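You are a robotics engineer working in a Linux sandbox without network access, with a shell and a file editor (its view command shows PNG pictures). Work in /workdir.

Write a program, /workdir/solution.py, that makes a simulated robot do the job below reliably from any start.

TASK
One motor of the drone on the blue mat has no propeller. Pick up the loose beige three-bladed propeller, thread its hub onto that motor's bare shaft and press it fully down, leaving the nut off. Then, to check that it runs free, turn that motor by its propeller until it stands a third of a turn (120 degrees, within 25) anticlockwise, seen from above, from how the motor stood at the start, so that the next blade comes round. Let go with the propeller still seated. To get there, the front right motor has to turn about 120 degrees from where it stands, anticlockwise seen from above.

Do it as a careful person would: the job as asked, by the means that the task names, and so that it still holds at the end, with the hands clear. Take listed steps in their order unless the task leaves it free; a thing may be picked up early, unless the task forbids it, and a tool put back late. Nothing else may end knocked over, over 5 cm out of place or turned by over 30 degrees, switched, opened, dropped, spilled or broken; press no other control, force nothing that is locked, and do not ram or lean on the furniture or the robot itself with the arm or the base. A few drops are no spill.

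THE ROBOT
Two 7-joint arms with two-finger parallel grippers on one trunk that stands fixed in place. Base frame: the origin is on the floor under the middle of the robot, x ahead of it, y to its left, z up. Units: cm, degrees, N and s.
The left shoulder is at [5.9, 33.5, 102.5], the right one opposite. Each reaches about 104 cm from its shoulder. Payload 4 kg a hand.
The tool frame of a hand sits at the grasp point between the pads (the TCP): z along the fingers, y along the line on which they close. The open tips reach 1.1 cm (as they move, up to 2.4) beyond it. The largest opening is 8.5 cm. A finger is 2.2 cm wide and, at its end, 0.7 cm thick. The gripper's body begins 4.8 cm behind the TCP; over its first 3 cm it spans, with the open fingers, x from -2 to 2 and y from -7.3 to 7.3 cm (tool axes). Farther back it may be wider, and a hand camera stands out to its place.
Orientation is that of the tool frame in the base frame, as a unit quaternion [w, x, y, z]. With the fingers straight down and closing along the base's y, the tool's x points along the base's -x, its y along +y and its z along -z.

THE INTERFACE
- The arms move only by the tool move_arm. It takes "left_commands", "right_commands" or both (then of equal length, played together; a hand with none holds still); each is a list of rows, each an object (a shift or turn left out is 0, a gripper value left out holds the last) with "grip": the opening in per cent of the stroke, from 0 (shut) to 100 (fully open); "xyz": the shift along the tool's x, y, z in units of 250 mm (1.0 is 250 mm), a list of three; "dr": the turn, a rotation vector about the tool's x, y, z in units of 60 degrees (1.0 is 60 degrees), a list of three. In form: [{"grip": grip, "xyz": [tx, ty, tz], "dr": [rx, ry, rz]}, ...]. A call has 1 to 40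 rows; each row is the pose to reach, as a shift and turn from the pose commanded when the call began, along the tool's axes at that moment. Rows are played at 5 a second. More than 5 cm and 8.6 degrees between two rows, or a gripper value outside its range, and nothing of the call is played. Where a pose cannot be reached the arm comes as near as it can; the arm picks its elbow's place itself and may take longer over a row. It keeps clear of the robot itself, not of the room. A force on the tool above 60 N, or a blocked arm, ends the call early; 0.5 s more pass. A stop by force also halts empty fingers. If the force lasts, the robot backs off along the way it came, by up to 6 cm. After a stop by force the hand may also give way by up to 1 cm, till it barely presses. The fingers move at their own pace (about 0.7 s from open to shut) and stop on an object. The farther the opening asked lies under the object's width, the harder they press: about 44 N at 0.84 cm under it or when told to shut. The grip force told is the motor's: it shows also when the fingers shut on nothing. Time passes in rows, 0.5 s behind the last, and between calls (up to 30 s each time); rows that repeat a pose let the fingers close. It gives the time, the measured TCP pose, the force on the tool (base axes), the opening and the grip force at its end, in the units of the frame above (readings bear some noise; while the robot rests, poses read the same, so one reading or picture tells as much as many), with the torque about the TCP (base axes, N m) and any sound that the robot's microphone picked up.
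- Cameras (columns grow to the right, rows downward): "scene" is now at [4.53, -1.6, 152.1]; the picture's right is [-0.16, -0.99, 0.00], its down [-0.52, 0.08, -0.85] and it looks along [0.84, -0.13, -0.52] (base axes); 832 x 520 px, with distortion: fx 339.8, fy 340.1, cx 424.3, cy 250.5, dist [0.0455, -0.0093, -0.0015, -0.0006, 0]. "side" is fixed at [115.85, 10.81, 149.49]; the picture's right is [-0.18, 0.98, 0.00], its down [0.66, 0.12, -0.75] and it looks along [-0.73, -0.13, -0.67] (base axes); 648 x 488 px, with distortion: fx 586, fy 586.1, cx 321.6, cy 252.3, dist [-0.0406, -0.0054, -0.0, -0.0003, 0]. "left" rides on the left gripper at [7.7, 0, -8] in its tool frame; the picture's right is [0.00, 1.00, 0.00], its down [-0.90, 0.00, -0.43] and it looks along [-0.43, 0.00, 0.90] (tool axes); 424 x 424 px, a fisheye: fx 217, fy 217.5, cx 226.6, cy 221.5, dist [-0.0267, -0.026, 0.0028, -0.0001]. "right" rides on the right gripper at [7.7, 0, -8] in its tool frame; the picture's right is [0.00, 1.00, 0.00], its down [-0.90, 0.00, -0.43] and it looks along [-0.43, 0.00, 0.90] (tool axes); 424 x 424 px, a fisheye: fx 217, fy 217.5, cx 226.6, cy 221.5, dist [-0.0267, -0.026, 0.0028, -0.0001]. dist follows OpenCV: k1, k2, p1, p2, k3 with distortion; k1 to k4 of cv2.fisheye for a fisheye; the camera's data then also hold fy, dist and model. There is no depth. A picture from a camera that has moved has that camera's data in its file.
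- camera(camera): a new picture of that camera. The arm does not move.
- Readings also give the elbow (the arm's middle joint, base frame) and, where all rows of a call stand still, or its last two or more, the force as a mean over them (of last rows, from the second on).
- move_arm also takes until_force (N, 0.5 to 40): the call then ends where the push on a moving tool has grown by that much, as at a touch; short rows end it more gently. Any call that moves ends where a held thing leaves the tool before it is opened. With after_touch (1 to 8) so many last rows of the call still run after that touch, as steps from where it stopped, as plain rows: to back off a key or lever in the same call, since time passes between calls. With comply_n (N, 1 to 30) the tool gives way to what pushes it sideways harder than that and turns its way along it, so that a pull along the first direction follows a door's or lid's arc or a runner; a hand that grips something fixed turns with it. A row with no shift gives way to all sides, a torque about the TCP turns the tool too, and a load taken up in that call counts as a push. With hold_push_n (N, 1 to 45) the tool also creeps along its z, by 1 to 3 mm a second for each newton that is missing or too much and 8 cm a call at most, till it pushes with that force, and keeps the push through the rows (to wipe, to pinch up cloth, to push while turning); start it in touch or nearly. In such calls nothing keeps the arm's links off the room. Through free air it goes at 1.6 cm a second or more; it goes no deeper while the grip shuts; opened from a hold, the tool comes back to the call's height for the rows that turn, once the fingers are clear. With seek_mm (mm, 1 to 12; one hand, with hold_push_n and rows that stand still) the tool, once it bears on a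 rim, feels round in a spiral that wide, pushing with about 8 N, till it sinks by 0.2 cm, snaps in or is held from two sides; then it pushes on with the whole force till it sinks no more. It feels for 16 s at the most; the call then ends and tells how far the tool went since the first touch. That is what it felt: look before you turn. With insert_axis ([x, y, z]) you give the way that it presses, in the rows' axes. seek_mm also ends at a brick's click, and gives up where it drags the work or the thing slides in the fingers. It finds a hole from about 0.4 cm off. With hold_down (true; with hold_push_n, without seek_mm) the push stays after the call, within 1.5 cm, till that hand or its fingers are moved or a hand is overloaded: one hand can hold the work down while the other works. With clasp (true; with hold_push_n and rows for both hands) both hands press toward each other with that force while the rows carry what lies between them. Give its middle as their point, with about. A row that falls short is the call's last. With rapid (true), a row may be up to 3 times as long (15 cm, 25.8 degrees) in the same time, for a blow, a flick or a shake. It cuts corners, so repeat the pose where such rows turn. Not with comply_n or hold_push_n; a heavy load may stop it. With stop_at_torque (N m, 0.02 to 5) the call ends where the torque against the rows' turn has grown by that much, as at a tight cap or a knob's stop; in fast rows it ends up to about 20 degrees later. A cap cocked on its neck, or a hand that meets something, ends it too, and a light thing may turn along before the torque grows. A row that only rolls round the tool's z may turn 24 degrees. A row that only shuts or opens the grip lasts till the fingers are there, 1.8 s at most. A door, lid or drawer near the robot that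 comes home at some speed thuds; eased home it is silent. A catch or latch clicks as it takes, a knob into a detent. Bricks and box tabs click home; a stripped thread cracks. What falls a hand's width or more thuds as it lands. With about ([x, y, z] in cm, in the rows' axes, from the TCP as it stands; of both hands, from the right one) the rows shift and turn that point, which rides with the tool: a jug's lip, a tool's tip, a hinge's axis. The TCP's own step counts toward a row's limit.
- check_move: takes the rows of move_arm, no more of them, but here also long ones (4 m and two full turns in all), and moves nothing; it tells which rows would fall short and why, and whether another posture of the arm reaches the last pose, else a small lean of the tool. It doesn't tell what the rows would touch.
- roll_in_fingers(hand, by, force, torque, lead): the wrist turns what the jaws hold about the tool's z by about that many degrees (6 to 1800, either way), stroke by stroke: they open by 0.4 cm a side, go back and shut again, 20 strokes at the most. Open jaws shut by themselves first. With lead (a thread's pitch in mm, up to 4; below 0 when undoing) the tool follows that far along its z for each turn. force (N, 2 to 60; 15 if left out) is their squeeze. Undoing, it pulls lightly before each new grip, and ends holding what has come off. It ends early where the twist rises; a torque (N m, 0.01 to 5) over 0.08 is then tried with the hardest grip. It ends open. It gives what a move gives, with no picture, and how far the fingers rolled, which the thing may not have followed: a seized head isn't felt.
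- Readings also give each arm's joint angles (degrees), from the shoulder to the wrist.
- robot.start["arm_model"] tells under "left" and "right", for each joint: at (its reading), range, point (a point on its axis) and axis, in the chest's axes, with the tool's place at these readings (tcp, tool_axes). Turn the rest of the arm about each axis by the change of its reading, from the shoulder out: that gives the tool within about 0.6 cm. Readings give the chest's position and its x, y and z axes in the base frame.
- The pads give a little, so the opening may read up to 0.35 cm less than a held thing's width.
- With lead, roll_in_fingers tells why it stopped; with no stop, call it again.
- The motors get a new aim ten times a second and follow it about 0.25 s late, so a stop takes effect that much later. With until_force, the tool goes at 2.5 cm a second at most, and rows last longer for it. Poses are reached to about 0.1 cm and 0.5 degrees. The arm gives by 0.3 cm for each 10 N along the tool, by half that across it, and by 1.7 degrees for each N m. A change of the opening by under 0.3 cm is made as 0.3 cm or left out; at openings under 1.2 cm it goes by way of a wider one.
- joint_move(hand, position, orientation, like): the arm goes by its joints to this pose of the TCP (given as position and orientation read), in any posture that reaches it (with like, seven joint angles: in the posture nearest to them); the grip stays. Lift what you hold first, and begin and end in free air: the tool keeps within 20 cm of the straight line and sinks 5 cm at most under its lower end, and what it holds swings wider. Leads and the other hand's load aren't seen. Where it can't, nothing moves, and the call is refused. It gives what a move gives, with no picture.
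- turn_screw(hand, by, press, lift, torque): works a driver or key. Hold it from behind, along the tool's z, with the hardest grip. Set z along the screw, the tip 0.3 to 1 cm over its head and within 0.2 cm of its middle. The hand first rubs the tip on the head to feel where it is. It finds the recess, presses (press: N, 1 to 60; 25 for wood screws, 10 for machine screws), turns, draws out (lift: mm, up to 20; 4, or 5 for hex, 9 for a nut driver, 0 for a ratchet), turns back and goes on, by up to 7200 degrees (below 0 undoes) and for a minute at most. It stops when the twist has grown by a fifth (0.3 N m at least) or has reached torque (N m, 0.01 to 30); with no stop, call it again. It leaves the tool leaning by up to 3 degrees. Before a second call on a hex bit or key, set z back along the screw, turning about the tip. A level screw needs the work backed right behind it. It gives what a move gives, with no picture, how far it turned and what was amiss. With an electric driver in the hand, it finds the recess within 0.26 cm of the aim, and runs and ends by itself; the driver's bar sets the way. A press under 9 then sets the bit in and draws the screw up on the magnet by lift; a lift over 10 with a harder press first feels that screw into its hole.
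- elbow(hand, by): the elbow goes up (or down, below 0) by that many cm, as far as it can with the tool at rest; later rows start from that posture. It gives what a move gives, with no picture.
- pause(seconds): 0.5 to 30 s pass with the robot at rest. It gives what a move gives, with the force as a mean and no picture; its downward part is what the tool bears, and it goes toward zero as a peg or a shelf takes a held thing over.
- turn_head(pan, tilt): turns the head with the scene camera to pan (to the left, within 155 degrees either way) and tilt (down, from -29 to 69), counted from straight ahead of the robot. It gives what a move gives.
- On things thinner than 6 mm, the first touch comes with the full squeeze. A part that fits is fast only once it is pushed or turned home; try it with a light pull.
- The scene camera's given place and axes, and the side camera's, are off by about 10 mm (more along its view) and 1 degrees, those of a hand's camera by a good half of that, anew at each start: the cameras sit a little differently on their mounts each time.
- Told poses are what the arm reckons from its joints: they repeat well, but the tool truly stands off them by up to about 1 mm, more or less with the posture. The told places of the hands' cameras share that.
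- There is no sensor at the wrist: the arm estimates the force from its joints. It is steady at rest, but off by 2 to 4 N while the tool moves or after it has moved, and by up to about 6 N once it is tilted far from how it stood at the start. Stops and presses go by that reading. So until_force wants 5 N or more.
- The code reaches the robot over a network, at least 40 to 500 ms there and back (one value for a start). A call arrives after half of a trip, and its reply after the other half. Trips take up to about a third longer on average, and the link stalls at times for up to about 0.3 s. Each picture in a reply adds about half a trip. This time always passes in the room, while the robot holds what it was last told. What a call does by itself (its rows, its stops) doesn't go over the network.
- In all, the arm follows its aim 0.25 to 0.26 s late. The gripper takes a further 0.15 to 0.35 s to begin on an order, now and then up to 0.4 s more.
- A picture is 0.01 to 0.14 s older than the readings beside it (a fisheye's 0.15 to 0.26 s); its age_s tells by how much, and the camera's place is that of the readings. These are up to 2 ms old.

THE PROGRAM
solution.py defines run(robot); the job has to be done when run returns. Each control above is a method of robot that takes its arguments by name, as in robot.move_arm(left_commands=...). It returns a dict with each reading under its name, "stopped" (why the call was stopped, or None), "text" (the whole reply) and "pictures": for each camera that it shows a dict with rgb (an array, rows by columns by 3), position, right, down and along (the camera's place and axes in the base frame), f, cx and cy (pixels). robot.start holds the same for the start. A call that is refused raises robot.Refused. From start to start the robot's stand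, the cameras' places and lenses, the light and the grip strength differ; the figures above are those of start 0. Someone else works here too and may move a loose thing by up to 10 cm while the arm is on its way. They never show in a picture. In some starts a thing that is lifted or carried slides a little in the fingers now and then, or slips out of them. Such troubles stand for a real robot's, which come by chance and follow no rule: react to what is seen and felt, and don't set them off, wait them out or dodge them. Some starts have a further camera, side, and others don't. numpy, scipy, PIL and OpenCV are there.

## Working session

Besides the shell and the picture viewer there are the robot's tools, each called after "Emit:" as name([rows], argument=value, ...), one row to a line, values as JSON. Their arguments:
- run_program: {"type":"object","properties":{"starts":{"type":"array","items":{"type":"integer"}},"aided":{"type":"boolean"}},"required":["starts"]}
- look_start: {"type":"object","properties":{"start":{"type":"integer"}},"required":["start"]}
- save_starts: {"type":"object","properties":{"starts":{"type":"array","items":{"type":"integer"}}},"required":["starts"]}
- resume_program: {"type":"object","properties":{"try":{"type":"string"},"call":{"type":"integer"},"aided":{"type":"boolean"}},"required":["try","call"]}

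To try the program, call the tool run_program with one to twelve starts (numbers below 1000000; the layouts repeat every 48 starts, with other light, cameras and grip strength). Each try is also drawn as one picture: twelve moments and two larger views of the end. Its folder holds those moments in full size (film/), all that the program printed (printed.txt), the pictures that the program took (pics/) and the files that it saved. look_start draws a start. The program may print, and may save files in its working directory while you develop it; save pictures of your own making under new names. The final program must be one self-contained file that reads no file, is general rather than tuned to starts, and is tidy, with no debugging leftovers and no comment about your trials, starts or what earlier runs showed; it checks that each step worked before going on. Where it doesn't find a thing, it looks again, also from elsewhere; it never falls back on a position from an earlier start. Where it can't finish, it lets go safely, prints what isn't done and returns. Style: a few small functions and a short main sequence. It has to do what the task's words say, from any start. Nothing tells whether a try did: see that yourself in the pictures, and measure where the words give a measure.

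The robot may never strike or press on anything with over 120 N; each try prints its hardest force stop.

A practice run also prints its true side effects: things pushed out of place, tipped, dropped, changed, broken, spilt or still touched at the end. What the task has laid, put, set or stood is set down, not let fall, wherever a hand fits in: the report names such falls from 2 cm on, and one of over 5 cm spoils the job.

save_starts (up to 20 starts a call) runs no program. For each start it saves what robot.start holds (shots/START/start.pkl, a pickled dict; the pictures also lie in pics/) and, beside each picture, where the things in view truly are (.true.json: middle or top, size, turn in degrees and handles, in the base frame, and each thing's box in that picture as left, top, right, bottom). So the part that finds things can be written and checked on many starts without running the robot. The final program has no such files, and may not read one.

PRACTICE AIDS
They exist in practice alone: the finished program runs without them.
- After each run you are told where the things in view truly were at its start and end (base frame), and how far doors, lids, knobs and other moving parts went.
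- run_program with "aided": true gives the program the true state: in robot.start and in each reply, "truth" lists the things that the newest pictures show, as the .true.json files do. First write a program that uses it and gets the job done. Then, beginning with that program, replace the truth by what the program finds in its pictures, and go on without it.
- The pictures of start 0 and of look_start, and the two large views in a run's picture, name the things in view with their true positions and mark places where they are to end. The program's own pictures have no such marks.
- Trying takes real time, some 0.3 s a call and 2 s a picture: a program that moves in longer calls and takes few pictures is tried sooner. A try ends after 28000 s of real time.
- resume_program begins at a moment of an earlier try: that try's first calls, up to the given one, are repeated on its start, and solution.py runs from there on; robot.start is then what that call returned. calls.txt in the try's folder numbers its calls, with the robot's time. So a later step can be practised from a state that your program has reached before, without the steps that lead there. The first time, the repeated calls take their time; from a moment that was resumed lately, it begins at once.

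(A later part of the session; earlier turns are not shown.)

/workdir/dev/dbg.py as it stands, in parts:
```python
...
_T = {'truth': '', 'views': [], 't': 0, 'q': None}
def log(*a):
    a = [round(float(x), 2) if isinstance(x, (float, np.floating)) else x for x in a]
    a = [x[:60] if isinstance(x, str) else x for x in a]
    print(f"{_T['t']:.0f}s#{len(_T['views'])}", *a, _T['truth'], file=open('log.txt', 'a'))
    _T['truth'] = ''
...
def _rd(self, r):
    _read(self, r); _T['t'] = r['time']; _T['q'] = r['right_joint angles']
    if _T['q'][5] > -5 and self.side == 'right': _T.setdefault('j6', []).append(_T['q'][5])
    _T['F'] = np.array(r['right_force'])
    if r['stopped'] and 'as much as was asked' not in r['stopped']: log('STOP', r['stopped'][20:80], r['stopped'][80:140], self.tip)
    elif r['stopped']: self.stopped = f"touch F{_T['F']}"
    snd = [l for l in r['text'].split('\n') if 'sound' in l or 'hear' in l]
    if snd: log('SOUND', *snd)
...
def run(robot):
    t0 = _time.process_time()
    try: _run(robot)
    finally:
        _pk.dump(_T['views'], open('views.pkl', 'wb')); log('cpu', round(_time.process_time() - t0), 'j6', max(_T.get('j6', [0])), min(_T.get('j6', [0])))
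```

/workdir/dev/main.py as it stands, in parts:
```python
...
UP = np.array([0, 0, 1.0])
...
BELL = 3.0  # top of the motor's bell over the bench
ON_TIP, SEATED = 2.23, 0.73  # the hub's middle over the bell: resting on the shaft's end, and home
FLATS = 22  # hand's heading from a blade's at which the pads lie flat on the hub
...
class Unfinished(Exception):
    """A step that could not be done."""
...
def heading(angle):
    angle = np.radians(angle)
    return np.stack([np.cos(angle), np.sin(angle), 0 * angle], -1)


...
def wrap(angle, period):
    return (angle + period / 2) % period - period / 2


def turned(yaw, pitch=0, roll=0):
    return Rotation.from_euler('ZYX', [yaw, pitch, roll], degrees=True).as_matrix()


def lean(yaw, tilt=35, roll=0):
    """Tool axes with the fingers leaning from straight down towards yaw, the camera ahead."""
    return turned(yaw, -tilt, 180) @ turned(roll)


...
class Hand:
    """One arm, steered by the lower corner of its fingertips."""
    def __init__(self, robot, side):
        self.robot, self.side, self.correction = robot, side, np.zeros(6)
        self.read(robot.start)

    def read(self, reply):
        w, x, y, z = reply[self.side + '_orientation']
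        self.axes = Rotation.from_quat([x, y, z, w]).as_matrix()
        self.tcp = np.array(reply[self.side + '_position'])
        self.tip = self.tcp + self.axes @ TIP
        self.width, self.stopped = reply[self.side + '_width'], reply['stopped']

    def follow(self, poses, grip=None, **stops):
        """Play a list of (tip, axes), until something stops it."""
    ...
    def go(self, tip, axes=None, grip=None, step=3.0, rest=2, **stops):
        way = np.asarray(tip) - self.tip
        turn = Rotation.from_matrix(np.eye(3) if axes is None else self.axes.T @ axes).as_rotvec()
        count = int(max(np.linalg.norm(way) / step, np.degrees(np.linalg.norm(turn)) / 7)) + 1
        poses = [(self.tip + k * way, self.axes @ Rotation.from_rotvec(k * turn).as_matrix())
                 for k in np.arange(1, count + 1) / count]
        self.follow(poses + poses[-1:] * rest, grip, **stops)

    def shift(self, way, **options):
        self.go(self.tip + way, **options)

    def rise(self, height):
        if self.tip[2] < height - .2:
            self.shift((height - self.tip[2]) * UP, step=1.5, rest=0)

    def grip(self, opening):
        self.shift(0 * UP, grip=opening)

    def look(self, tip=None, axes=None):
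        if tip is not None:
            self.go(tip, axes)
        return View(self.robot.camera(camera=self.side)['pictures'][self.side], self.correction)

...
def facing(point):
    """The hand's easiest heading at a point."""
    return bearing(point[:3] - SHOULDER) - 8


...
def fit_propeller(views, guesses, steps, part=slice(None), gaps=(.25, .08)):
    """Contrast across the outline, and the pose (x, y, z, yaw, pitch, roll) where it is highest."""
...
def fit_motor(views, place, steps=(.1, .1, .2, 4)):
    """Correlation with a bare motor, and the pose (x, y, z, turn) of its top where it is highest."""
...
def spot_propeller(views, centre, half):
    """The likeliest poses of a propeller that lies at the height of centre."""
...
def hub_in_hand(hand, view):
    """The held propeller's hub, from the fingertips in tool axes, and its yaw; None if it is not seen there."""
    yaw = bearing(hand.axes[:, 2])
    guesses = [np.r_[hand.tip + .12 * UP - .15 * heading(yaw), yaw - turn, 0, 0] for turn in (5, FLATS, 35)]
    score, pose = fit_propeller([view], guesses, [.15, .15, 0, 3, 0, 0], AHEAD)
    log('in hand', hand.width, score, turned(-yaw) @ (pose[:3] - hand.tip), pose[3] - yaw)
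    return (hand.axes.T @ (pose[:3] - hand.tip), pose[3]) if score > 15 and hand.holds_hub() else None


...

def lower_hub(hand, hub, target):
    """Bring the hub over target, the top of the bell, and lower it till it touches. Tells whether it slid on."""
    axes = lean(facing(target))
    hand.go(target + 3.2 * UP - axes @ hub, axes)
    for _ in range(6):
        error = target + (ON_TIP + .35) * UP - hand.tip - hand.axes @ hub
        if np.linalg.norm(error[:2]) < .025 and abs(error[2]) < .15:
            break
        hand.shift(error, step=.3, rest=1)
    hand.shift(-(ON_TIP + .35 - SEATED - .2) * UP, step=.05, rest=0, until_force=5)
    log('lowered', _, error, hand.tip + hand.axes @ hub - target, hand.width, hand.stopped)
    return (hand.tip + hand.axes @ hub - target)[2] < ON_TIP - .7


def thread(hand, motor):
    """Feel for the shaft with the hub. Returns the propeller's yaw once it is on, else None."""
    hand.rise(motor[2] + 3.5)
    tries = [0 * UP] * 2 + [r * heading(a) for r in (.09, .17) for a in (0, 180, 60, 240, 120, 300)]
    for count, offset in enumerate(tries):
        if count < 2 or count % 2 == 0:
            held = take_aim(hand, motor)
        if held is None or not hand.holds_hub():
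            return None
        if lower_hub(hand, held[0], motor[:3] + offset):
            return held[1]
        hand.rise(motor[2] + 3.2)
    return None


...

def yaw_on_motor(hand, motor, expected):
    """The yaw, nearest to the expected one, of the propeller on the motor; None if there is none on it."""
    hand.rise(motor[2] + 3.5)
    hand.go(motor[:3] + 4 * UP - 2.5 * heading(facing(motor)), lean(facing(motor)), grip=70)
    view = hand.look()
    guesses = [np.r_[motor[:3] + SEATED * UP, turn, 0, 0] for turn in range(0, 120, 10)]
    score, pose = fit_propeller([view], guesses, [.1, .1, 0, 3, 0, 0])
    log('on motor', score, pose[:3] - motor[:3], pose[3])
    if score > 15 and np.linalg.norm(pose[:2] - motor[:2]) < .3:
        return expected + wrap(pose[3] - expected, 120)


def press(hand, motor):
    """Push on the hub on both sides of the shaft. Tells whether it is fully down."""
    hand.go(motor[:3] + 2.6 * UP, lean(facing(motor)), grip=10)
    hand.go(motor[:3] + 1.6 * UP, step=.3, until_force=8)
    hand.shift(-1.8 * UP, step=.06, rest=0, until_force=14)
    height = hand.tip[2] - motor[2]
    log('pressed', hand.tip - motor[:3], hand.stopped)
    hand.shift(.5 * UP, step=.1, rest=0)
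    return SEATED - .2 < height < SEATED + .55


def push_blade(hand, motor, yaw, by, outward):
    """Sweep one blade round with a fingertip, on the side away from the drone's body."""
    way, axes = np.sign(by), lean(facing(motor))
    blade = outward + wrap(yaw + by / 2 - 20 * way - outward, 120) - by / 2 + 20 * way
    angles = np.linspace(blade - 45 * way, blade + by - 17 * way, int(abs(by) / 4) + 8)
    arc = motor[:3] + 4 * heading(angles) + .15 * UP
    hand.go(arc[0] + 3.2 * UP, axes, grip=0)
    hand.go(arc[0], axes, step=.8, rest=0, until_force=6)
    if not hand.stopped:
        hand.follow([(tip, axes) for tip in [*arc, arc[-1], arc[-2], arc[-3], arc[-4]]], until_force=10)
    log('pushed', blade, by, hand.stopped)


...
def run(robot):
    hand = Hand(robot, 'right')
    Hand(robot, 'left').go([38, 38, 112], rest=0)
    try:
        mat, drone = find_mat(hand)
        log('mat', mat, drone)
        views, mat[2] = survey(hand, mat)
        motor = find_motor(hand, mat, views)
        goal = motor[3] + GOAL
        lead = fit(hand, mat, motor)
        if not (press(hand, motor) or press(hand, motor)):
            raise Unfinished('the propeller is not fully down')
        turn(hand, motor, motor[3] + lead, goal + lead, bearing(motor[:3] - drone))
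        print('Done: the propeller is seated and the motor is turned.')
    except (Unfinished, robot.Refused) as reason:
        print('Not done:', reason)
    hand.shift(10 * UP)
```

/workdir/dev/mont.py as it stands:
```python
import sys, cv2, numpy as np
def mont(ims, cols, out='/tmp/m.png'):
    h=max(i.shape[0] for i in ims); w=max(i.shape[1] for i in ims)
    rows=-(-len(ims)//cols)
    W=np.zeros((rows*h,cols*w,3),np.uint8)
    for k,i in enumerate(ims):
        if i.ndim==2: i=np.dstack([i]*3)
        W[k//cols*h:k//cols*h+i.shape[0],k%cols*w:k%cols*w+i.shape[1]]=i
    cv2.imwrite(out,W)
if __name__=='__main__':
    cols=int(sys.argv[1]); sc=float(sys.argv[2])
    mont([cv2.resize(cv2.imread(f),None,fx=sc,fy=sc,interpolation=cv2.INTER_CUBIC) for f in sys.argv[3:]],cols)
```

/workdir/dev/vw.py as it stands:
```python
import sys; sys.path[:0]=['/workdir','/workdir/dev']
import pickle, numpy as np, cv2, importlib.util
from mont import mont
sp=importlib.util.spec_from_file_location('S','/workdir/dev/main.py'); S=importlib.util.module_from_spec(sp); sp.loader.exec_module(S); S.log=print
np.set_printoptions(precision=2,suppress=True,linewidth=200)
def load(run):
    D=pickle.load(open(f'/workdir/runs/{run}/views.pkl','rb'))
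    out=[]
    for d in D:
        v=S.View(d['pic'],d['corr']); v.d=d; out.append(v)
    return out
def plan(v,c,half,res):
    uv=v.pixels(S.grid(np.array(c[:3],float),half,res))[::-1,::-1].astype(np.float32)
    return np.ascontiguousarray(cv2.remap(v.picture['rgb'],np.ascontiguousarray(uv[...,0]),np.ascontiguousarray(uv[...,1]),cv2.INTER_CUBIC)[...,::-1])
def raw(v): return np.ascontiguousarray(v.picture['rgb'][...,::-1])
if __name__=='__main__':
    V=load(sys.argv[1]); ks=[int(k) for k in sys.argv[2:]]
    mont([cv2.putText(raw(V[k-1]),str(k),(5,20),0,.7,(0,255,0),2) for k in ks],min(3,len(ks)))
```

```bash
cd /workdir; for s in 9 8; do echo == $s; cat runs/016_start$s/log.txt | cut -c1-200; done; for s in 6 10; do echo == $s; grep -v "peak\|mat\|calib" runs/016_start$s/log.txt | cut -c1-170; done
```

```text
== 9
12s#2 mat [ 84.71 -17.4   80.88] [ 84.03 -18.07  80.88] | T [62.3, 4.5, 80.4] y-90.0 t2 M[75.3, -8.0] -0.0
30s#8 calib [-0.19  0.28  0.43] [ 0.44  0.27 -0.34] 0.24 1629 80.5 | T [62.3, 4.5, 80.4] y-90.0 t2 M[75.3, -8.0] -0.0
30s#8 peak [75.21 -8.   83.5  40.  ] 0.51 
30s#8 peak [ 86.41 -25.    83.5   50.  ] 0.27 
40s#10 motor 0.73 [75.22 -7.95 83.65 40.14] | T [62.3, 4.5, 80.4] y-90.0 t2 M[75.3, -8.0] -0.0
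46s#12 peak [60.82  4.45 80.5   5.  ] 0.72 | T [62.3, 4.5, 80.4] y-90.0 t2 M[75.3, -8.0] -0.0
46s#12 prop [60.82  4.45 80.5   5.  ] 46.35 [60.94  4.72 80.47  2.77] 
53s#15 close 50.93 63.11 [60.92  4.76 80.51  2.88 -1.31  0.37] | T [62.3, 4.5, 80.4] y-90.0 t2 M[75.3, -8.0] -0.0
60s#15 touch [ 0.48  0.21 -0.46] 80.04 touch F[-0.7  0.7  1.6] 
64s#15 gripped 1.24 [-0.1   0.03 -0.14] 
70s#17 motor 0.76 [75.21 -7.95 83.61 39.78] | T [74.9, -4.6, 87.3] y-102.0 t1 M[75.3, -8.0] -0.0
70s#17 in hand 1.24 49.63 [-0.17  0.01  0.12] -20.89 
83s#17 lowered 3 [-0.02  0.   -0.04] [-0.05  0.01  0.9 ] 1.24 None 
89s#18 on motor 45.38 [-0.05 -0.01  0.73] 110.41 | T [76.5, -8.5, 84.3] y-102.0 t0 M[75.3, -8.0] 0.0
99s#18 SOUND heard: snap 
99s#18 pressed [ 0.24 -0.04  0.92] None 
104s#19 on motor 40.02 [-3.06 -0.29  0.73] 101.12 | T [73.4, -9.0, 84.3] y-112.0 t0 M[72.2, -8.3] -15.5
106s#19 cpu 6 j6 95.9 4.7 
== 8
14s#2 mat [ 86.   -21.69  81.67] [ 85.19 -22.73  81.67] | T [62.3, -0.5, 80.4] y-90.0 t2 M[75.3, -13.0] -0.0
38s#8 calib [-0.78  0.64  0.78] [-0.28 -0.31  1.17] 0.18 2099 80.43 | T [62.3, -0.5, 80.4] y-90.0 t2 M[75.3, -13.0] -0.0
38s#8 peak [ 75.3  -13.09  83.43  40.  ] 0.46 
38s#8 peak [ 74.4  -21.89  83.43  50.  ] 0.26 
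50s#10 motor 0.73 [ 75.3  -13.04  83.52  39.72] | T [62.3, -0.5, 80.4] y-90.0 t2 M[75.3, -13.0] -0.0
58s#12 peak [60.9  -0.44 80.43  5.  ] 0.74 | T [62.3, -0.5, 80.4] y-90.0 t2 M[75.3, -13.0] -0.0
58s#12 prop [60.9  -0.44 80.43  5.  ] 50.01 [61.06 -0.29 80.51  2.85] 
69s#15 close 54.1 60.05 [61.02 -0.32 80.51  2.92 -1.26  0.85] | T [62.3, -0.5, 80.4] y-90.0 t2 M[75.3, -13.0] -0.0
77s#15 touch [ 0.43  0.14 -0.44] 80.07 touch F[0.5 1.1 0.5] 
83s#15 gripped 1.21 [-0.1  -0.03 -0.22] 
91s#17 motor 0.71 [ 75.28 -13.03  83.56  40.12] | T [75.1, -9.6, 87.1] y-107.0 t2 M[75.3, -13.0] -0.0
91s#17 in hand 1.21 52.15 [-0.25 -0.06  0.12] -22.64 
100s#17 lowered 1 [-0.    0.02  0.01] [0.   0.04 2.2 ] 1.21 touch F[ 0.1 -0.4  1.2] 
106s#19 motor 0.73 [ 75.3  -13.04  83.46  37.04] | T [75.1, -9.6, 87.1] y-107.0 t2 M[75.3, -13.0] -2.8
106s#19 in hand 1.21 55.86 [-0.22 -0.07  0.12] -22.8 
122s#19 lowered 5 [ 0.03 -0.04  0.01] [ 0.01 -0.02  2.3 ] 1.21 touch F[-0.1 -0.6  1. ] 
128s#21 motor 0.74 [ 75.3  -13.05  83.59  36.29] | T [75.1, -9.6, 87.1] y-107.0 t2 M[75.3, -13.0] -3.3
128s#21 in hand 1.21 51.06 [-0.2  -0.08  0.12] -23.18 
144s#21 lowered 5 [-0.    0.08 -0.02] [-0.01 -0.    2.18] 1.21 touch F[-0.2 -0.8  0.4] 
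164s#21 lowered 5 [-0.03  0.    0.07] [-0.02 -0.01  0.98] 1.21 None 
170s#22 on motor 43.95 [-0.09 -0.01  0.73] -12.98 | T [76.4, -13.5, 84.3] y-106.0 t0 M[75.2, -13.0] -2.4
183s#22 SOUND heard: snap 
183s#22 pressed [0.06 0.17 0.99] touch F[ 0.6 -3.   2.4] 
188s#23 on motor 47.97 [-0.03  0.01  0.73] -15.64 | T [76.4, -13.6, 84.2] y-108.0 t0 M[75.2, -13.0] -4.9
188s#23 to go 124.42 
204s#23 pushed 104.36 124.42 None 
208s#24 on motor 43.94 [-0.06  0.    0.73] 110.83 | T [75.0, -11.6, 84.2] y18.0 t0 M[75.2, -13.0] 121.5
208s#24 to go -2.06 
211s#24 cpu 7 j6 91.5 0.0 
== 6
38s#10 motor 0.71 [80.17 -3.05 83.63 39.9 ] | T [67.3, 9.5, 80.4] y-90.0 t2 M[80.3, -3.0] -0.0
44s#12 prop [65.57  9.55 80.44  5.  ] 53.94 [65.86  9.68 80.4   2.73] 
51s#15 close 56.4 66.28 [65.85  9.65 80.61  2.84 -1.28 -0.07] | T [67.3, 9.5, 80.4] y-90.0 t2 M[80.3, -3.0] -0.0
58s#15 touch [ 0.43  0.26 -0.58] 80.03 touch F[ 2.  -1.2  1.4] 
64s#15 gripped 1.2 [-0.08  0.03 -0.27] 
70s#17 motor 0.68 [80.16 -3.06 83.62 40.39] | T [79.8, 0.4, 87.2] y-101.0 t2 M[80.3, -3.0] -0.0
70s#17 in hand 1.2 50.58 [-0.18 -0.04  0.12] -22.51 
82s#17 lowered 5 [0.03 0.06 0.06] [-0.04  0.1   2.17] 1.2 touch F[ 1.5  1.3 -0.2] 
86s#19 motor 0.68 [80.15 -3.07 83.53 40.39] | T [79.8, 0.4, 87.1] y-102.0 t2 M[80.3, -3.0] 0.0
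86s#19 in hand 1.2 51.22 [-0.22 -0.05  0.12] -23.21 
102s#19 lowered 5 [-0.08  0.05  0.05] [-0.03 -0.03  1.  ] 1.2 None 
107s#20 on motor 41.69 [-0.01  0.    0.73] 112.28 | T [81.5, -3.4, 84.3] y-100.0 t0 M[80.3, -3.0] 0.1
117s#20 SOUND heard: snap 
117s#20 pressed [0.08 0.05 0.97] touch F[-0.5  0.1  2.6] 
121s#21 on motor 44.29 [-0.06  0.01  0.73] 112.12 | T [81.5, -3.4, 84.2] y-101.0 t0 M[80.2, -3.0] -0.2
121s#21 to go 118.65 
134s#21 pushed 112.12 118.65 None 
136s#22 on motor 48.27 [-0.07 -0.02  0.73] -9.99 | T [80.0, -1.6, 84.2] y17.0 t0 M[80.2, -3.0] 117.7
136s#22 to go 0.77 
139s#22 cpu 6 j6 86.7 16.0 
== 10
41s#10 motor 0.73 [80.14 -7.9  83.56 39.65] | T [67.3, 4.5, 80.4] y-90.0 t2 M[80.3, -8.0] -0.0
47s#12 prop [65.74  4.7  80.59  5.  ] 48.09 [65.83  4.87 80.39  2.87] 
54s#15 close 44.43 51.51 [65.82  4.81 80.48  2.84 -1.41  2.37] | T [67.3, 4.5, 80.4] y-90.0 t2 M[80.3, -8.0] -0.0
61s#15 touch [ 0.45  0.22 -0.4 ] 80.07 touch F[ 0.4  2.  -0.6] 
66s#15 gripped 1.19 [-0.04 -0.04 -0.1 ] 
72s#17 motor 0.73 [80.13 -7.9  83.67 39.61] | T [79.8, -4.6, 87.2] y-107.0 t2 M[80.3, -8.0] -0.0
72s#17 in hand 1.19 49.96 [-0.27 -0.04  0.12] -25.67 
85s#17 lowered 5 [0.04 0.07 0.03] [-0.03  0.05  2.12] 1.19 touch F[ 0.2  2.  -0.4] 
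89s#19 motor 0.71 [80.14 -7.88 83.6  41.43] | T [79.9, -4.8, 87.2] y-107.0 t2 M[80.3, -8.0] 1.5
89s#19 in hand 1.19 48.99 [-0.29 -0.02  0.12] -25.38 
97s#19 lowered 1 [-0.    0.02 -0.  ] [ 0.01 -0.06  2.11] 1.19 touch F[1.6 1.2 0.3] 
101s#21 motor 0.71 [80.16 -7.88 83.57 41.28] | T [79.8, -4.6, 87.2] y-107.0 t1 M[80.3, -8.0] 1.5
101s#21 in hand 1.19 48.96 [-0.28 -0.02  0.12] -25.58 
108s#21 lowered 1 [ 0.01 -0.02 -0.04] [-0.02 -0.    2.22] 1.19 touch F[1.4 2.3 1.3] 
124s#21 lowered 5 [ 0.05 -0.02  0.02] [ 0.03 -0.    1.  ] 1.19 None 
129s#22 on motor 41.26 [-0.05 -0.    0.73] 105.47 | T [81.5, -8.6, 84.3] y-107.0 t0 M[80.3, -8.0] 1.5
140s#22 SOUND heard: snap 
140s#22 pressed [0.06 0.1  0.92] None 
144s#23 on motor 48.53 [-0.02 -0.01  0.73] 105.01 | T [81.5, -8.6, 84.2] y-108.0 t0 M[80.3, -8.0] 1.0
144s#23 to go 119.18 
157s#23 pushed 105.01 119.18 None 
160s#24 on motor 43.63 [-0.03 -0.04  0.73] 103.94 | T [80.2, -6.6, 84.2] y11.0 t0 M[80.3, -8.0] 119.9
160s#24 to go 0.25 
162s#24 cpu 7 j6 100.0 9.8 
```

```bash
cd /workdir; tail -14 runs/016_start9/calls.txt; ls runs/016_start9/film; python3 dev/vw.py 016_start9 17 18 19; for s in 7 11; do grep "pressed\|SOUND\|lowered" runs/016_start$s/log.txt | cut -c1-150; done
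```

```text
52 84.2 s move_arm
53 85.0 s move_arm
54 86.4 s move_arm
55 87.2 s move_arm
56 89.0 s move_arm
57 89.0 s camera
58 91.0 s move_arm
59 92.8 s move_arm
60 99.4 s move_arm
61 101.2 s move_arm
62 102.3 s move_arm
63 104.2 s move_arm
64 104.3 s camera
65 106.4 s move_arm
00_0s.png
01_12s.png
02_19s.png
03_35s.png
04_42s.png
05_53s.png
06_59s.png
07_70s.png
08_75s.png
09_89s.png
10_99s.png
11_106s.png
83s#17 lowered 5 [ 0.02 -0.03  0.01] [ 0.   -0.04  1.06] 1.17 None 
98s#18 SOUND heard: snap 
98s#18 pressed [0.07 0.07 0.92] None 
86s#17 lowered 5 [-0.05 -0.01 -0.09] [-0.06  0.02  0.94] 1.19 None 
103s#18 SOUND heard: snap 
103s#18 pressed [ 0.08 -0.01  1.01] touch F[ 0.3 -0.8  4.4] 
```

View /tmp/m.png

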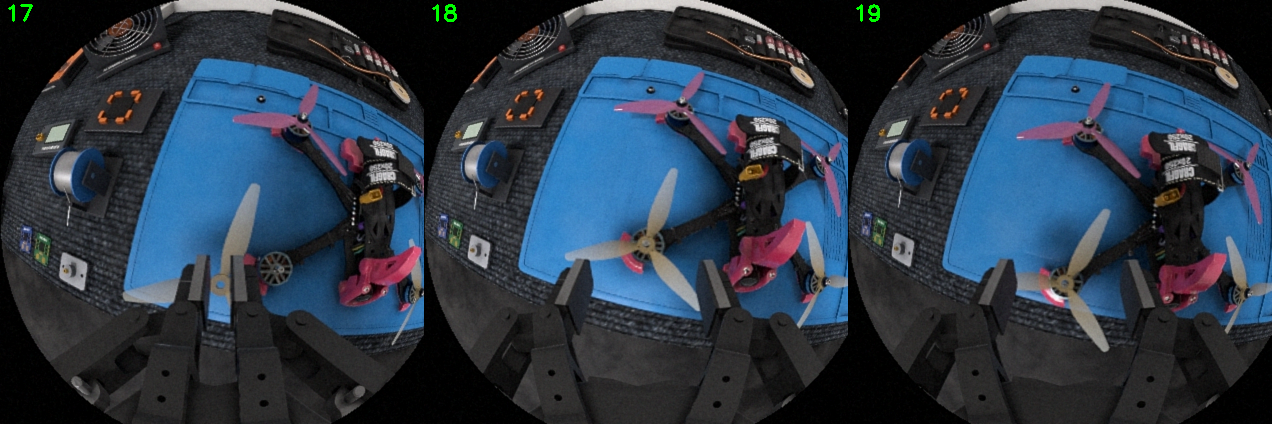

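```bash
cd /workdir; cat > dev/x1.py <<'E'

def run(robot):
    hand = Hand(robot, 'right'); motor = np.array([75.21, -7.95, 83.61])
    def say(tag, pic=True):
        r = robot.pause(seconds=.5); hand.read(r)
        if pic: hand.look()
        print(tag, hand.tip - motor, 'w', hand.width, 'ff', r['right_finger_force'], 'F', r['right_force'], _T['truth'] if pic else '')
    say('start')
    hand.shift(-1.8 * UP, step=.06, rest=0, until_force=14); say('pressed')
    hand.shift(.5 * UP, step=.1, rest=0); say('up.5')
    for k in range(4):
        hand.shift(.5 * UP, step=.5, rest=0); say('up')
    _pk.dump(_T['views'], open('views.pkl', 'wb'))
E
cat dev/main.py dev/dbg.py dev/x1.py > solution.py
```

```text
(no output)
```

Emit:
resume_program(try="runs/016_start9", call=59, aided=true)

```text
start 9: the program ran to its end; ended at 114 s after 20 calls; force stops 0; side effects: none; picture: runs/017_start9/film.png
truly, at the start (base frame, cm): front right motor middle [75.3, -8.0, 83.1], turned to -0.0 degrees (shut 0.0, open 360.0); propeller middle [62.3, 4.5, 80.4], turned -90.0 degrees; printed camera mount middle [69.5, 12.0, 81.2], turned -90.0 degrees; circuit board middle [70.0, 19.0, 80.6], turned -90.0 degrees; circuit board middle [70.0, 24.0, 80.6], turned -82.0 degrees
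truly, at the end (base frame, cm): front right motor middle [75.3, -8.1, 83.1], turned to -12.2 degrees (shut 0.0, open 360.0); propeller middle [76.4, -8.8, 84.2], turned -114.0 degrees; racing drone middle [81.9, -17.3, 85.3], turned 117.0 degrees; front battery strap middle [84.1, -17.3, 86.5], turned to -0.1 degrees (shut -12.0, open 35.0); propeller nut middle [88.9, -8.4, 84.8], turned -90.0 degrees; propeller middle [89.7, -7.6, 84.2], turned -90.0 degrees; rear battery strap middle [86.7, -16.7, 86.5], turned to 0.0 degrees (shut -12.0, open 35.0); rear right motor middle [88.9, -8.4, 83.1], turned to -0.0 degrees (shut 0.0, open 360.0); silicone work mat middle [84.8, -17.5, 80.8], turned -90.0 degrees; propeller nut middle [74.9, -26.1, 84.8], turned -90.0 degrees; propeller middle [74.7, -27.5, 84.2], turned -90.0 degrees; front left motor middle [74.9, -26.1, 83.1], turned to -0.0 degrees (shut 0.0, open 360.0); propeller nut middle [93.7, -4.2, 81.0], turned -90.0 degrees; solder reel middle [79.5, 12.0, 84.3], turned to -0.0 degrees (shut 0.0, open 360.0); brass insert middle [69.5, 12.0, 82.2], slid to 0.0 (shut 0.0, open 0.5); solder dispenser middle [78.6, 12.0, 82.9], turned -90.0 degrees
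truly, parts that move: front right motor turns from 0 (shut) to 360 (open) degrees: -0 at the start, -12.2 to 4.2 on the way, -12.2 at the end; front left motor turns from 0 (shut) to 360 (open) degrees: -0 at the start, -0 to -0 on the way, -0 at the end; front battery strap turns from -12 (shut) to 35 (open) degrees: -0 at the start, -0.1 to -0 on the way, -0.1 at the end; rear battery strap turns from -12 (shut) to 35 (open) degrees: 0 at the start, 0 to 0 on the way, 0 at the end; solder reel turns from 0 (shut) to 360 (open) degrees: -0 at the start, -0 to -0 on the way, -0 at the end; rear right motor turns from 0 (shut) to 360 (open) degrees: -0 at the start, -0 to -0 on the way, -0 at the end; rear left motor turns from 0 (shut) to 360 (open) degrees: -0 at the start, -0 to -0 on the way, -0 at the end; inner screw box lid turns from 0 (shut) to 150 (open) degrees: -0 at the start, -0 to -0 on the way, -0 at the end
start [ 0.01 -0.01  1.61] w 0.83 ff 0.0 F [-1.3, 1.3, 1.6] | T [76.5, -8.5, 84.3] y-102.0 t0 M[75.3, -8.0] 0.0
pressed [0.16 0.08 0.85] w 0.88 ff 0.3 F [-4.3, -0.1, 13.6] | T [76.6, -8.4, 84.2] y-98.0 t0 M[75.3, -8.1] 4.1
up.5 [0.16 0.1  0.87] w 0.88 ff 0.0 F [-1.7, 1.7, 8.2] | T [76.6, -8.4, 84.2] y-98.0 t0 M[75.3, -8.0] 4.2
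up [0.08 0.05 0.89] w 0.88 ff 0.1 F [0.2, 2.7, 3.4] | T [76.5, -8.6, 84.2] y-104.0 t0 M[75.3, -8.1] -2.2
up [0.01 0.01 1.26] w 0.88 ff 0.0 F [-0.8, 1.4, -0.2] | T [76.4, -8.8, 84.2] y-114.0 t0 M[75.3, -8.1] -12.2
up [-0.    0.01  1.76] w 0.88 ff 0.0 F [-0.4, 0.0, 0.8] | T [76.4, -8.8, 84.2] y-114.0 t0 M[75.3, -8.1] -12.2
up [ 0.03 -0.    2.23] w 0.88 ff 0.0 F [-0.4, 1.7, 1.4] | T [76.4, -8.8, 84.2] y-114.0 t0 M[75.3, -8.1] -12.2
```

```bash
cd /workdir; cat > dev/x1.py <<'E'

def run(robot):
    hand = Hand(robot, 'right'); motor = np.array([75.21, -7.95, 83.61])
    def say(tag, pic=True):
        r = robot.pause(seconds=.5); hand.read(r)
        if pic: hand.look()
        print(tag, hand.tip - motor, 'w', hand.width, 'ff', r['right_finger_force'], 'F', r['right_force'], _T['truth'] if pic else '')
    say('start')
    robot.camera(camera='side')
    hand.go(motor[:3] + 4 * UP - 2.5 * heading(facing(motor)), lean(facing(motor)), grip=70); say('moved')
    _pk.dump(_T['views'], open('views.pkl', 'wb'))
E
cat dev/main.py dev/dbg.py dev/x1.py > solution.py
```

```text
(no output)
```

Emit:
resume_program(try="runs/016_start9", call=62, aided=true)

```text
start 9: the program ran to its end; ended at 107 s after 6 calls; force stops 0; side effects: none; picture: runs/018_start9/film.png
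truly, at the start (base frame, cm): front right motor middle [75.3, -8.0, 83.1], turned to -0.0 degrees (shut 0.0, open 360.0); propeller middle [62.3, 4.5, 80.4], turned -90.0 degrees; printed camera mount middle [69.5, 12.0, 81.2], turned -90.0 degrees; circuit board middle [70.0, 19.0, 80.6], turned -90.0 degrees; circuit board middle [70.0, 24.0, 80.6], turned -82.0 degrees
truly, at the end (base frame, cm): front right motor middle [72.4, -8.3, 83.1], turned to -15.3 degrees (shut 0.0, open 360.0); propeller middle [73.6, -9.0, 84.2], turned -112.0 degrees; front battery strap middle [82.2, -16.7, 86.5], turned to -0.0 degrees (shut -12.0, open 35.0); racing drone middle [79.9, -16.8, 85.3], turned 122.0 degrees; rear battery strap middle [84.6, -15.8, 86.5], turned to -0.0 degrees (shut -12.0, open 35.0); propeller nut middle [86.0, -7.3, 84.8], turned -84.0 degrees; propeller middle [86.8, -6.5, 84.2], turned -84.0 degrees; rear right motor middle [86.0, -7.3, 83.1], turned to 0.0 degrees (shut 0.0, open 360.0); propeller nut middle [73.8, -26.4, 84.8], turned -84.0 degrees; propeller middle [73.7, -27.8, 84.2], turned -84.0 degrees; front left motor middle [73.8, -26.4, 83.1], turned to 0.0 degrees (shut 0.0, open 360.0); silicone work mat middle [84.8, -17.5, 80.8], turned -90.0 degrees; brass insert middle [69.5, 12.0, 82.2], slid to 0.0 (shut 0.0, open 0.5); solder reel middle [79.5, 12.0, 84.3], turned to -0.0 degrees (shut 0.0, open 360.0); printed camera mount middle [69.5, 12.0, 81.2], turned -90.0 degrees; propeller nut middle [87.3, -25.3, 84.8], turned -84.0 degrees
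truly, parts that move: front right motor turns from 0 (shut) to 360 (open) degrees: -0 at the start, -15.3 to -0 on the way, -15.3 at the end; front battery strap turns from -12 (shut) to 35 (open) degrees: -0 at the start, -0.1 to -0 on the way, -0 at the end; rear battery strap turns from -12 (shut) to 35 (open) degrees: 0 at the start, 0 to 0.1 on the way, -0 at the end; rear right motor turns from 0 (shut) to 360 (open) degrees: -0 at the start, -0 to -0 on the way, 0 at the end; front left motor turns from 0 (shut) to 360 (open) degrees: -0 at the start, -0 to -0 on the way, 0 at the end; solder reel turns from 0 (shut) to 360 (open) degrees: -0 at the start, -0 to -0 on the way, -0 at the end; brass insert slides from 0 (shut) to 5 (open) mm: 0 at the start, 0 to 0 on the way, 0 at the end
start [0.05 0.05 2.76] w 0.44 ff 8.1 F [0.4, 1.5, -1.8] | T [76.2, -8.7, 85.9] y-113.0 t5 M[74.9, -7.9] -11.1
moved [-2.42 -0.57  4.09] w 5.97 ff 0.1 F [0.1, 1.4, 0.3] | T [73.6, -9.0, 84.2] y-112.0 t0 M[72.4, -8.3] -15.3
```

```bash
cd /workdir; cat > dev/x1.py <<'E'

def run(robot):
    print(robot.start['text'][:330].replace('\n', ' | '))
    hand = Hand(robot, 'right'); motor = np.array([75.21, -7.95, 83.61])
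    def say(tag, r):
        hand.read(r)
        print(tag, hand.tip - motor, 'w', hand.width, 'ff', r['right_finger_force'], 'F', r['right_force'], r['right_moment'])
    say('start', robot.start); hand.look()
    for k in range(3):
        hand.shift(.3 * UP, step=.1, rest=0); say('up', robot.pause(seconds=.5)); hand.look()
    _pk.dump(_T['views'], open('views.pkl', 'wb'))
E
cat dev/main.py dev/dbg.py dev/x1.py > solution.py
```

```text
(no output)
```

Emit:
resume_program(try="runs/016_start9", call=60, aided=true)

```text
start 9: the program ran to its end; ended at 107 s after 10 calls; force stops 0; side effects: motor fr is still touched; prop fr is still touched; picture: runs/019_start9/film.png
truly, at the start (base frame, cm): front right motor middle [75.3, -8.0, 83.1], turned to -0.0 degrees (shut 0.0, open 360.0); propeller middle [62.3, 4.5, 80.4], turned -90.0 degrees; printed camera mount middle [69.5, 12.0, 81.2], turned -90.0 degrees; circuit board middle [70.0, 19.0, 80.6], turned -90.0 degrees; circuit board middle [70.0, 24.0, 80.6], turned -82.0 degrees
truly, at the end (base frame, cm): front right motor middle [75.3, -8.0, 83.1], turned to -6.4 degrees (shut 0.0, open 360.0); propeller middle [76.5, -8.7, 84.2], turned -109.0 degrees; racing drone middle [81.8, -17.2, 85.3], turned 117.0 degrees; front battery strap middle [84.1, -17.3, 86.5], turned to -0.1 degrees (shut -12.0, open 35.0); propeller nut middle [88.9, -8.3, 84.8], turned -90.0 degrees; propeller middle [89.7, -7.6, 84.2], turned -90.0 degrees; rear right motor middle [88.9, -8.3, 83.1], turned to -0.0 degrees (shut 0.0, open 360.0); rear battery strap middle [86.7, -16.7, 86.5], turned to 0.0 degrees (shut -12.0, open 35.0); silicone work mat middle [84.7, -17.5, 80.8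], turned -90.0 degrees; propeller nut middle [74.8, -26.1, 84.8], turned -90.0 degrees; propeller middle [74.6, -27.5, 84.2], turned -90.0 degrees; front left motor middle [74.8, -26.1, 83.1], turned to -0.0 degrees (shut 0.0, open 360.0); propeller nut middle [93.7, -4.2, 81.0], turned -90.0 degrees; solder reel middle [79.5, 12.0, 84.3], turned to -0.0 degrees (shut 0.0, open 360.0); solder dispenser middle [78.6, 12.0, 82.9], turned -90.0 degrees; brass insert middle [69.5, 12.0, 82.2], slid to 0.0 (shut 0.0, open 0.5)
truly, parts that move: front right motor turns from 0 (shut) to 360 (open) degrees: -0 at the start, -6.4 to -0 on the way, -6.4 at the end; front battery strap turns from -12 (shut) to 35 (open) degrees: -0 at the start, -0.1 to -0 on the way, -0.1 at the end; rear battery strap turns from -12 (shut) to 35 (open) degrees: 0 at the start, 0 to 0 on the way, 0 at the end; rear right motor turns from 0 (shut) to 360 (open) degrees: -0 at the start, -0 to -0 on the way, -0 at the end; front left motor turns from 0 (shut) to 360 (open) degrees: -0 at the start, -0 to -0 on the way, -0 at the end; solder reel turns from 0 (shut) to 360 (open) degrees: -0 at the start, -0 to -0 on the way, -0 at the end; brass insert slides from 0 (shut) to 5 (open) mm: 0 at the start, 0 to 0 on the way, 0 at the end
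time: 99.4 | left_position: [36.84, 38.0, 114.36] | left_orientation: [0.001, 0.0, 1.0, 0.0] | left_force: [-1.4, 1.0, 1.2] | left_moment: [-0.08, -0.29, -0.1] | left_width: 8.52 | left_finger_force: 0.1 | left_joint angles: [-84.6, 12.4, -90.3, 87.3, 12.4, 92.6, 174.8] | left_elbow: [5.61, 41.49, 143.7] | right_position: [74.98, -8.06, 87.05] | ri
start [ 0.24 -0.02  0.89] w 0.44 ff 8.4 F [-1.6, -0.9, 13.6] [-0.14, 0.07, -0.16]
up [ 0.24 -0.01  0.89] w 0.44 ff 8.0 F [0.1, -0.3, 10.5] [-0.14, 0.05, -0.17]
up [ 0.24 -0.01  0.89] w 0.44 ff 8.1 F [1.8, 0.3, 7.2] [-0.13, 0.01, -0.17]
up [ 0.23 -0.01  0.89] w 0.44 ff 8.5 F [3.5, 1.0, 3.9] [-0.11, -0.02, -0.16]
```

```bash
cd /workdir; python3 - <<'E'
s=open('dev/main.py').read()
def swap(a,b,new):
    global s
    s=s[:s.index(a)]+new+s[s.index(b):]
s=s.replace("""        self.width, self.stopped = reply[self.side + '_width'], reply['stopped']
""","""        self.width, self.stopped = reply[self.side + '_width'], reply['stopped']
        self.snaps += 'snap' in reply['text']
""").replace("self.robot, self.side, self.correction = robot, side, np.zeros(6)","self.robot, self.side, self.correction, self.snaps = robot, side, np.zeros(6), 0")
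s=s.replace("hand.tip + .12 * UP - .15 * heading(yaw)","hand.tip + .25 * UP - .15 * heading(yaw)").replace("ON_TIP, SEATED = 2.23, 0.73","ON_TIP, SEATED = 2.33, 0.85")
swap('def lower_hub','def thread','''def lower_hub(hand, hub, target):
    """Bring the hub over target, the top of the bell, and lower it till it touches. Tells whether it slid on."""
    axes, hover = lean(facing(target)), ON_TIP + .35
    hand.go(target + (hover + .6) * UP - axes @ hub, axes)
    errors = []
    for _ in range(6):
        # The joints stick in small sideways steps, so each correction ends with a run downwards.
        error = target + hover * UP - hand.tip - hand.axes @ hub
        errors.append(error[:2])
        if np.linalg.norm(error[:2]) < .03 and abs(error[2]) < .2:
            break
        hand.follow([(hand.tip + error + rise * UP, hand.axes) for rise in (.4, .8, .8, .6, .4, .2, .1, 0)])
    hand.shift((SEATED + .2 - hover) * UP, step=.06, rest=0, until_force=5)
    log('lowered', np.int32(100 * np.array(errors)).tolist(), hand.tip + hand.axes @ hub - target, hand.width, hand.stopped)
    return (hand.tip + hand.axes @ hub - target)[2] < ON_TIP - .7


''')
s=s.replace("lower_hub(hand, held[0], motor[:3] + offset)","lower_hub(hand, held[0], motor[:3] + offset - .03 * heading(facing(motor)))")
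swap('def yaw_on_motor','def push_blade','''def yaw_on_motor(hand, motor, expected):
    """The yaw, nearest to the expected one, of the propeller on the motor; None if there is none on it."""
    hand.rise(motor[2] + 4)
    hand.grip(70)
    yaw = facing(motor)
    views = [hand.look(motor[:3] + turned(yaw) @ [-2.5, side, 4.5], lean(yaw)) for side in (-2, 3)]
    guesses = spot_propeller(views, motor[:3] + SEATED * UP, 8)[:1]
    if guesses:
        score, pose = fit_propeller(views, guesses, [.15, .15, .3, 3, 3, 3])
        log('on motor', score, pose[:3] - motor[:3], pose[3:], fit_motor(views, np.r_[pose[:2], motor[2]], (0, 0, 0, 4)))
        if score > 15 and abs(pose[2] - motor[2] - SEATED) < .6 and abs(pose[4:]).max() < 8:
            motor[:2] = pose[:2]
            return expected + wrap(pose[3] - expected, 120)


def press(hand, motor):
    """Push on the hub on both sides of the shaft, harder each time, until it snaps home."""
    for force in (12, 18, 26):
        hand.go(motor[:3] + 2.8 * UP, lean(facing(motor)), grip=11)
        hand.go(motor[:3] + 1.5 * UP, step=.3, until_force=8)
        hand.shift(-3 * UP, step=.08, rest=0, until_force=force)
        down = hand.tip[2] - motor[2] < SEATED + .45
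        log('pressed', hand.tip - motor[:3], hand.width, hand.stopped, hand.snaps)
        hand.follow([(hand.tip + rise * UP, hand.axes) for rise in (.1, .2, .3, .3, .3, .3)], grip=24)
        hand.rise(motor[2] + 2.8)
        if down and hand.snaps:
            return
    if not down:
        raise Unfinished('the propeller is not fully down')


''')
s=s.replace("""        if not (press(hand, motor) or press(hand, motor)):
            raise Unfinished('the propeller is not fully down')
""","""        press(hand, motor)
""")
open('dev/main.py','w').write(s)
d=open('dev/dbg.py').read()
d=d.replace("""    if _T['q'][5] > -5 and self.side == 'right': _T.setdefault('j6', []).append(_T['q'][5])
""","""    _T.setdefault('j6', []).append(r['right_elbow'][1])
""").replace("'j6', max(","'elbow y', max(")
open('dev/dbg.py','w').write(d)
E
cat dev/main.py dev/dbg.py > solution.py
python3 - <<'E'
import sys; sys.path.insert(0,'/workdir/dev')
from vw import *
for r in ('016_start6','016_start8','016_start10'):
    print(r)
    for k,v in enumerate(load(r)[:17]):
        if k in (0,2,3,5,7,9,11,14,16): print(k,np.int32(v.d['q']))
E
```

```text
016_start6
0 [ 20  26 -20  76  21  52 -26]
2 [ 13  43  -5  68   7  34 -55]
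3 [  4  41 -27  75  36  34  21]
5 [ 10  46 -11  73  25  17 -20]
7 [ -7  56 -44  59  19  42  29]
9 [ 24  53  -8  61  25  33 -30]
11 [ 30  41 -11  70  26  37 -31]
14 [ 37  48  -3  80  31  19 -40]
16 [ 24  53  -7  60  24  33 -29]
016_start8
0 [ 16  27 -28  76  26  53 -30]
2 [  4  33 -10  82  12  29 -60]
3 [ -6  33 -33  87  41  33  14]
5 [  3  36 -12  87  33  13 -29]
7 [-20  48 -51  75  23  36  23]
9 [ 19  43  -5  81  30  23 -38]
11 [ 25  29 -11  90  31  29 -39]
14 [ 34  38   2 102  37   5 -44]
16 [ 19  43  -6  81  32  23 -40]
016_start10
0 [50 25 27 78 -9 50 -4]
2 [ 31  42  33  72 -36  38 -26]
3 [22 35 10 80 -9 29 53]
5 [ 21  42  14  77 -28  16  22]
7 [  5  46  -3  65 -32  43  59]
9 [ 38  52  28  67 -26  30   2]
11 [ 50  39  30  77 -20  34   0]
14 [ 45  45  18  88 -25  13  10]
16 [ 37  52  27  66 -24  31   1]
```

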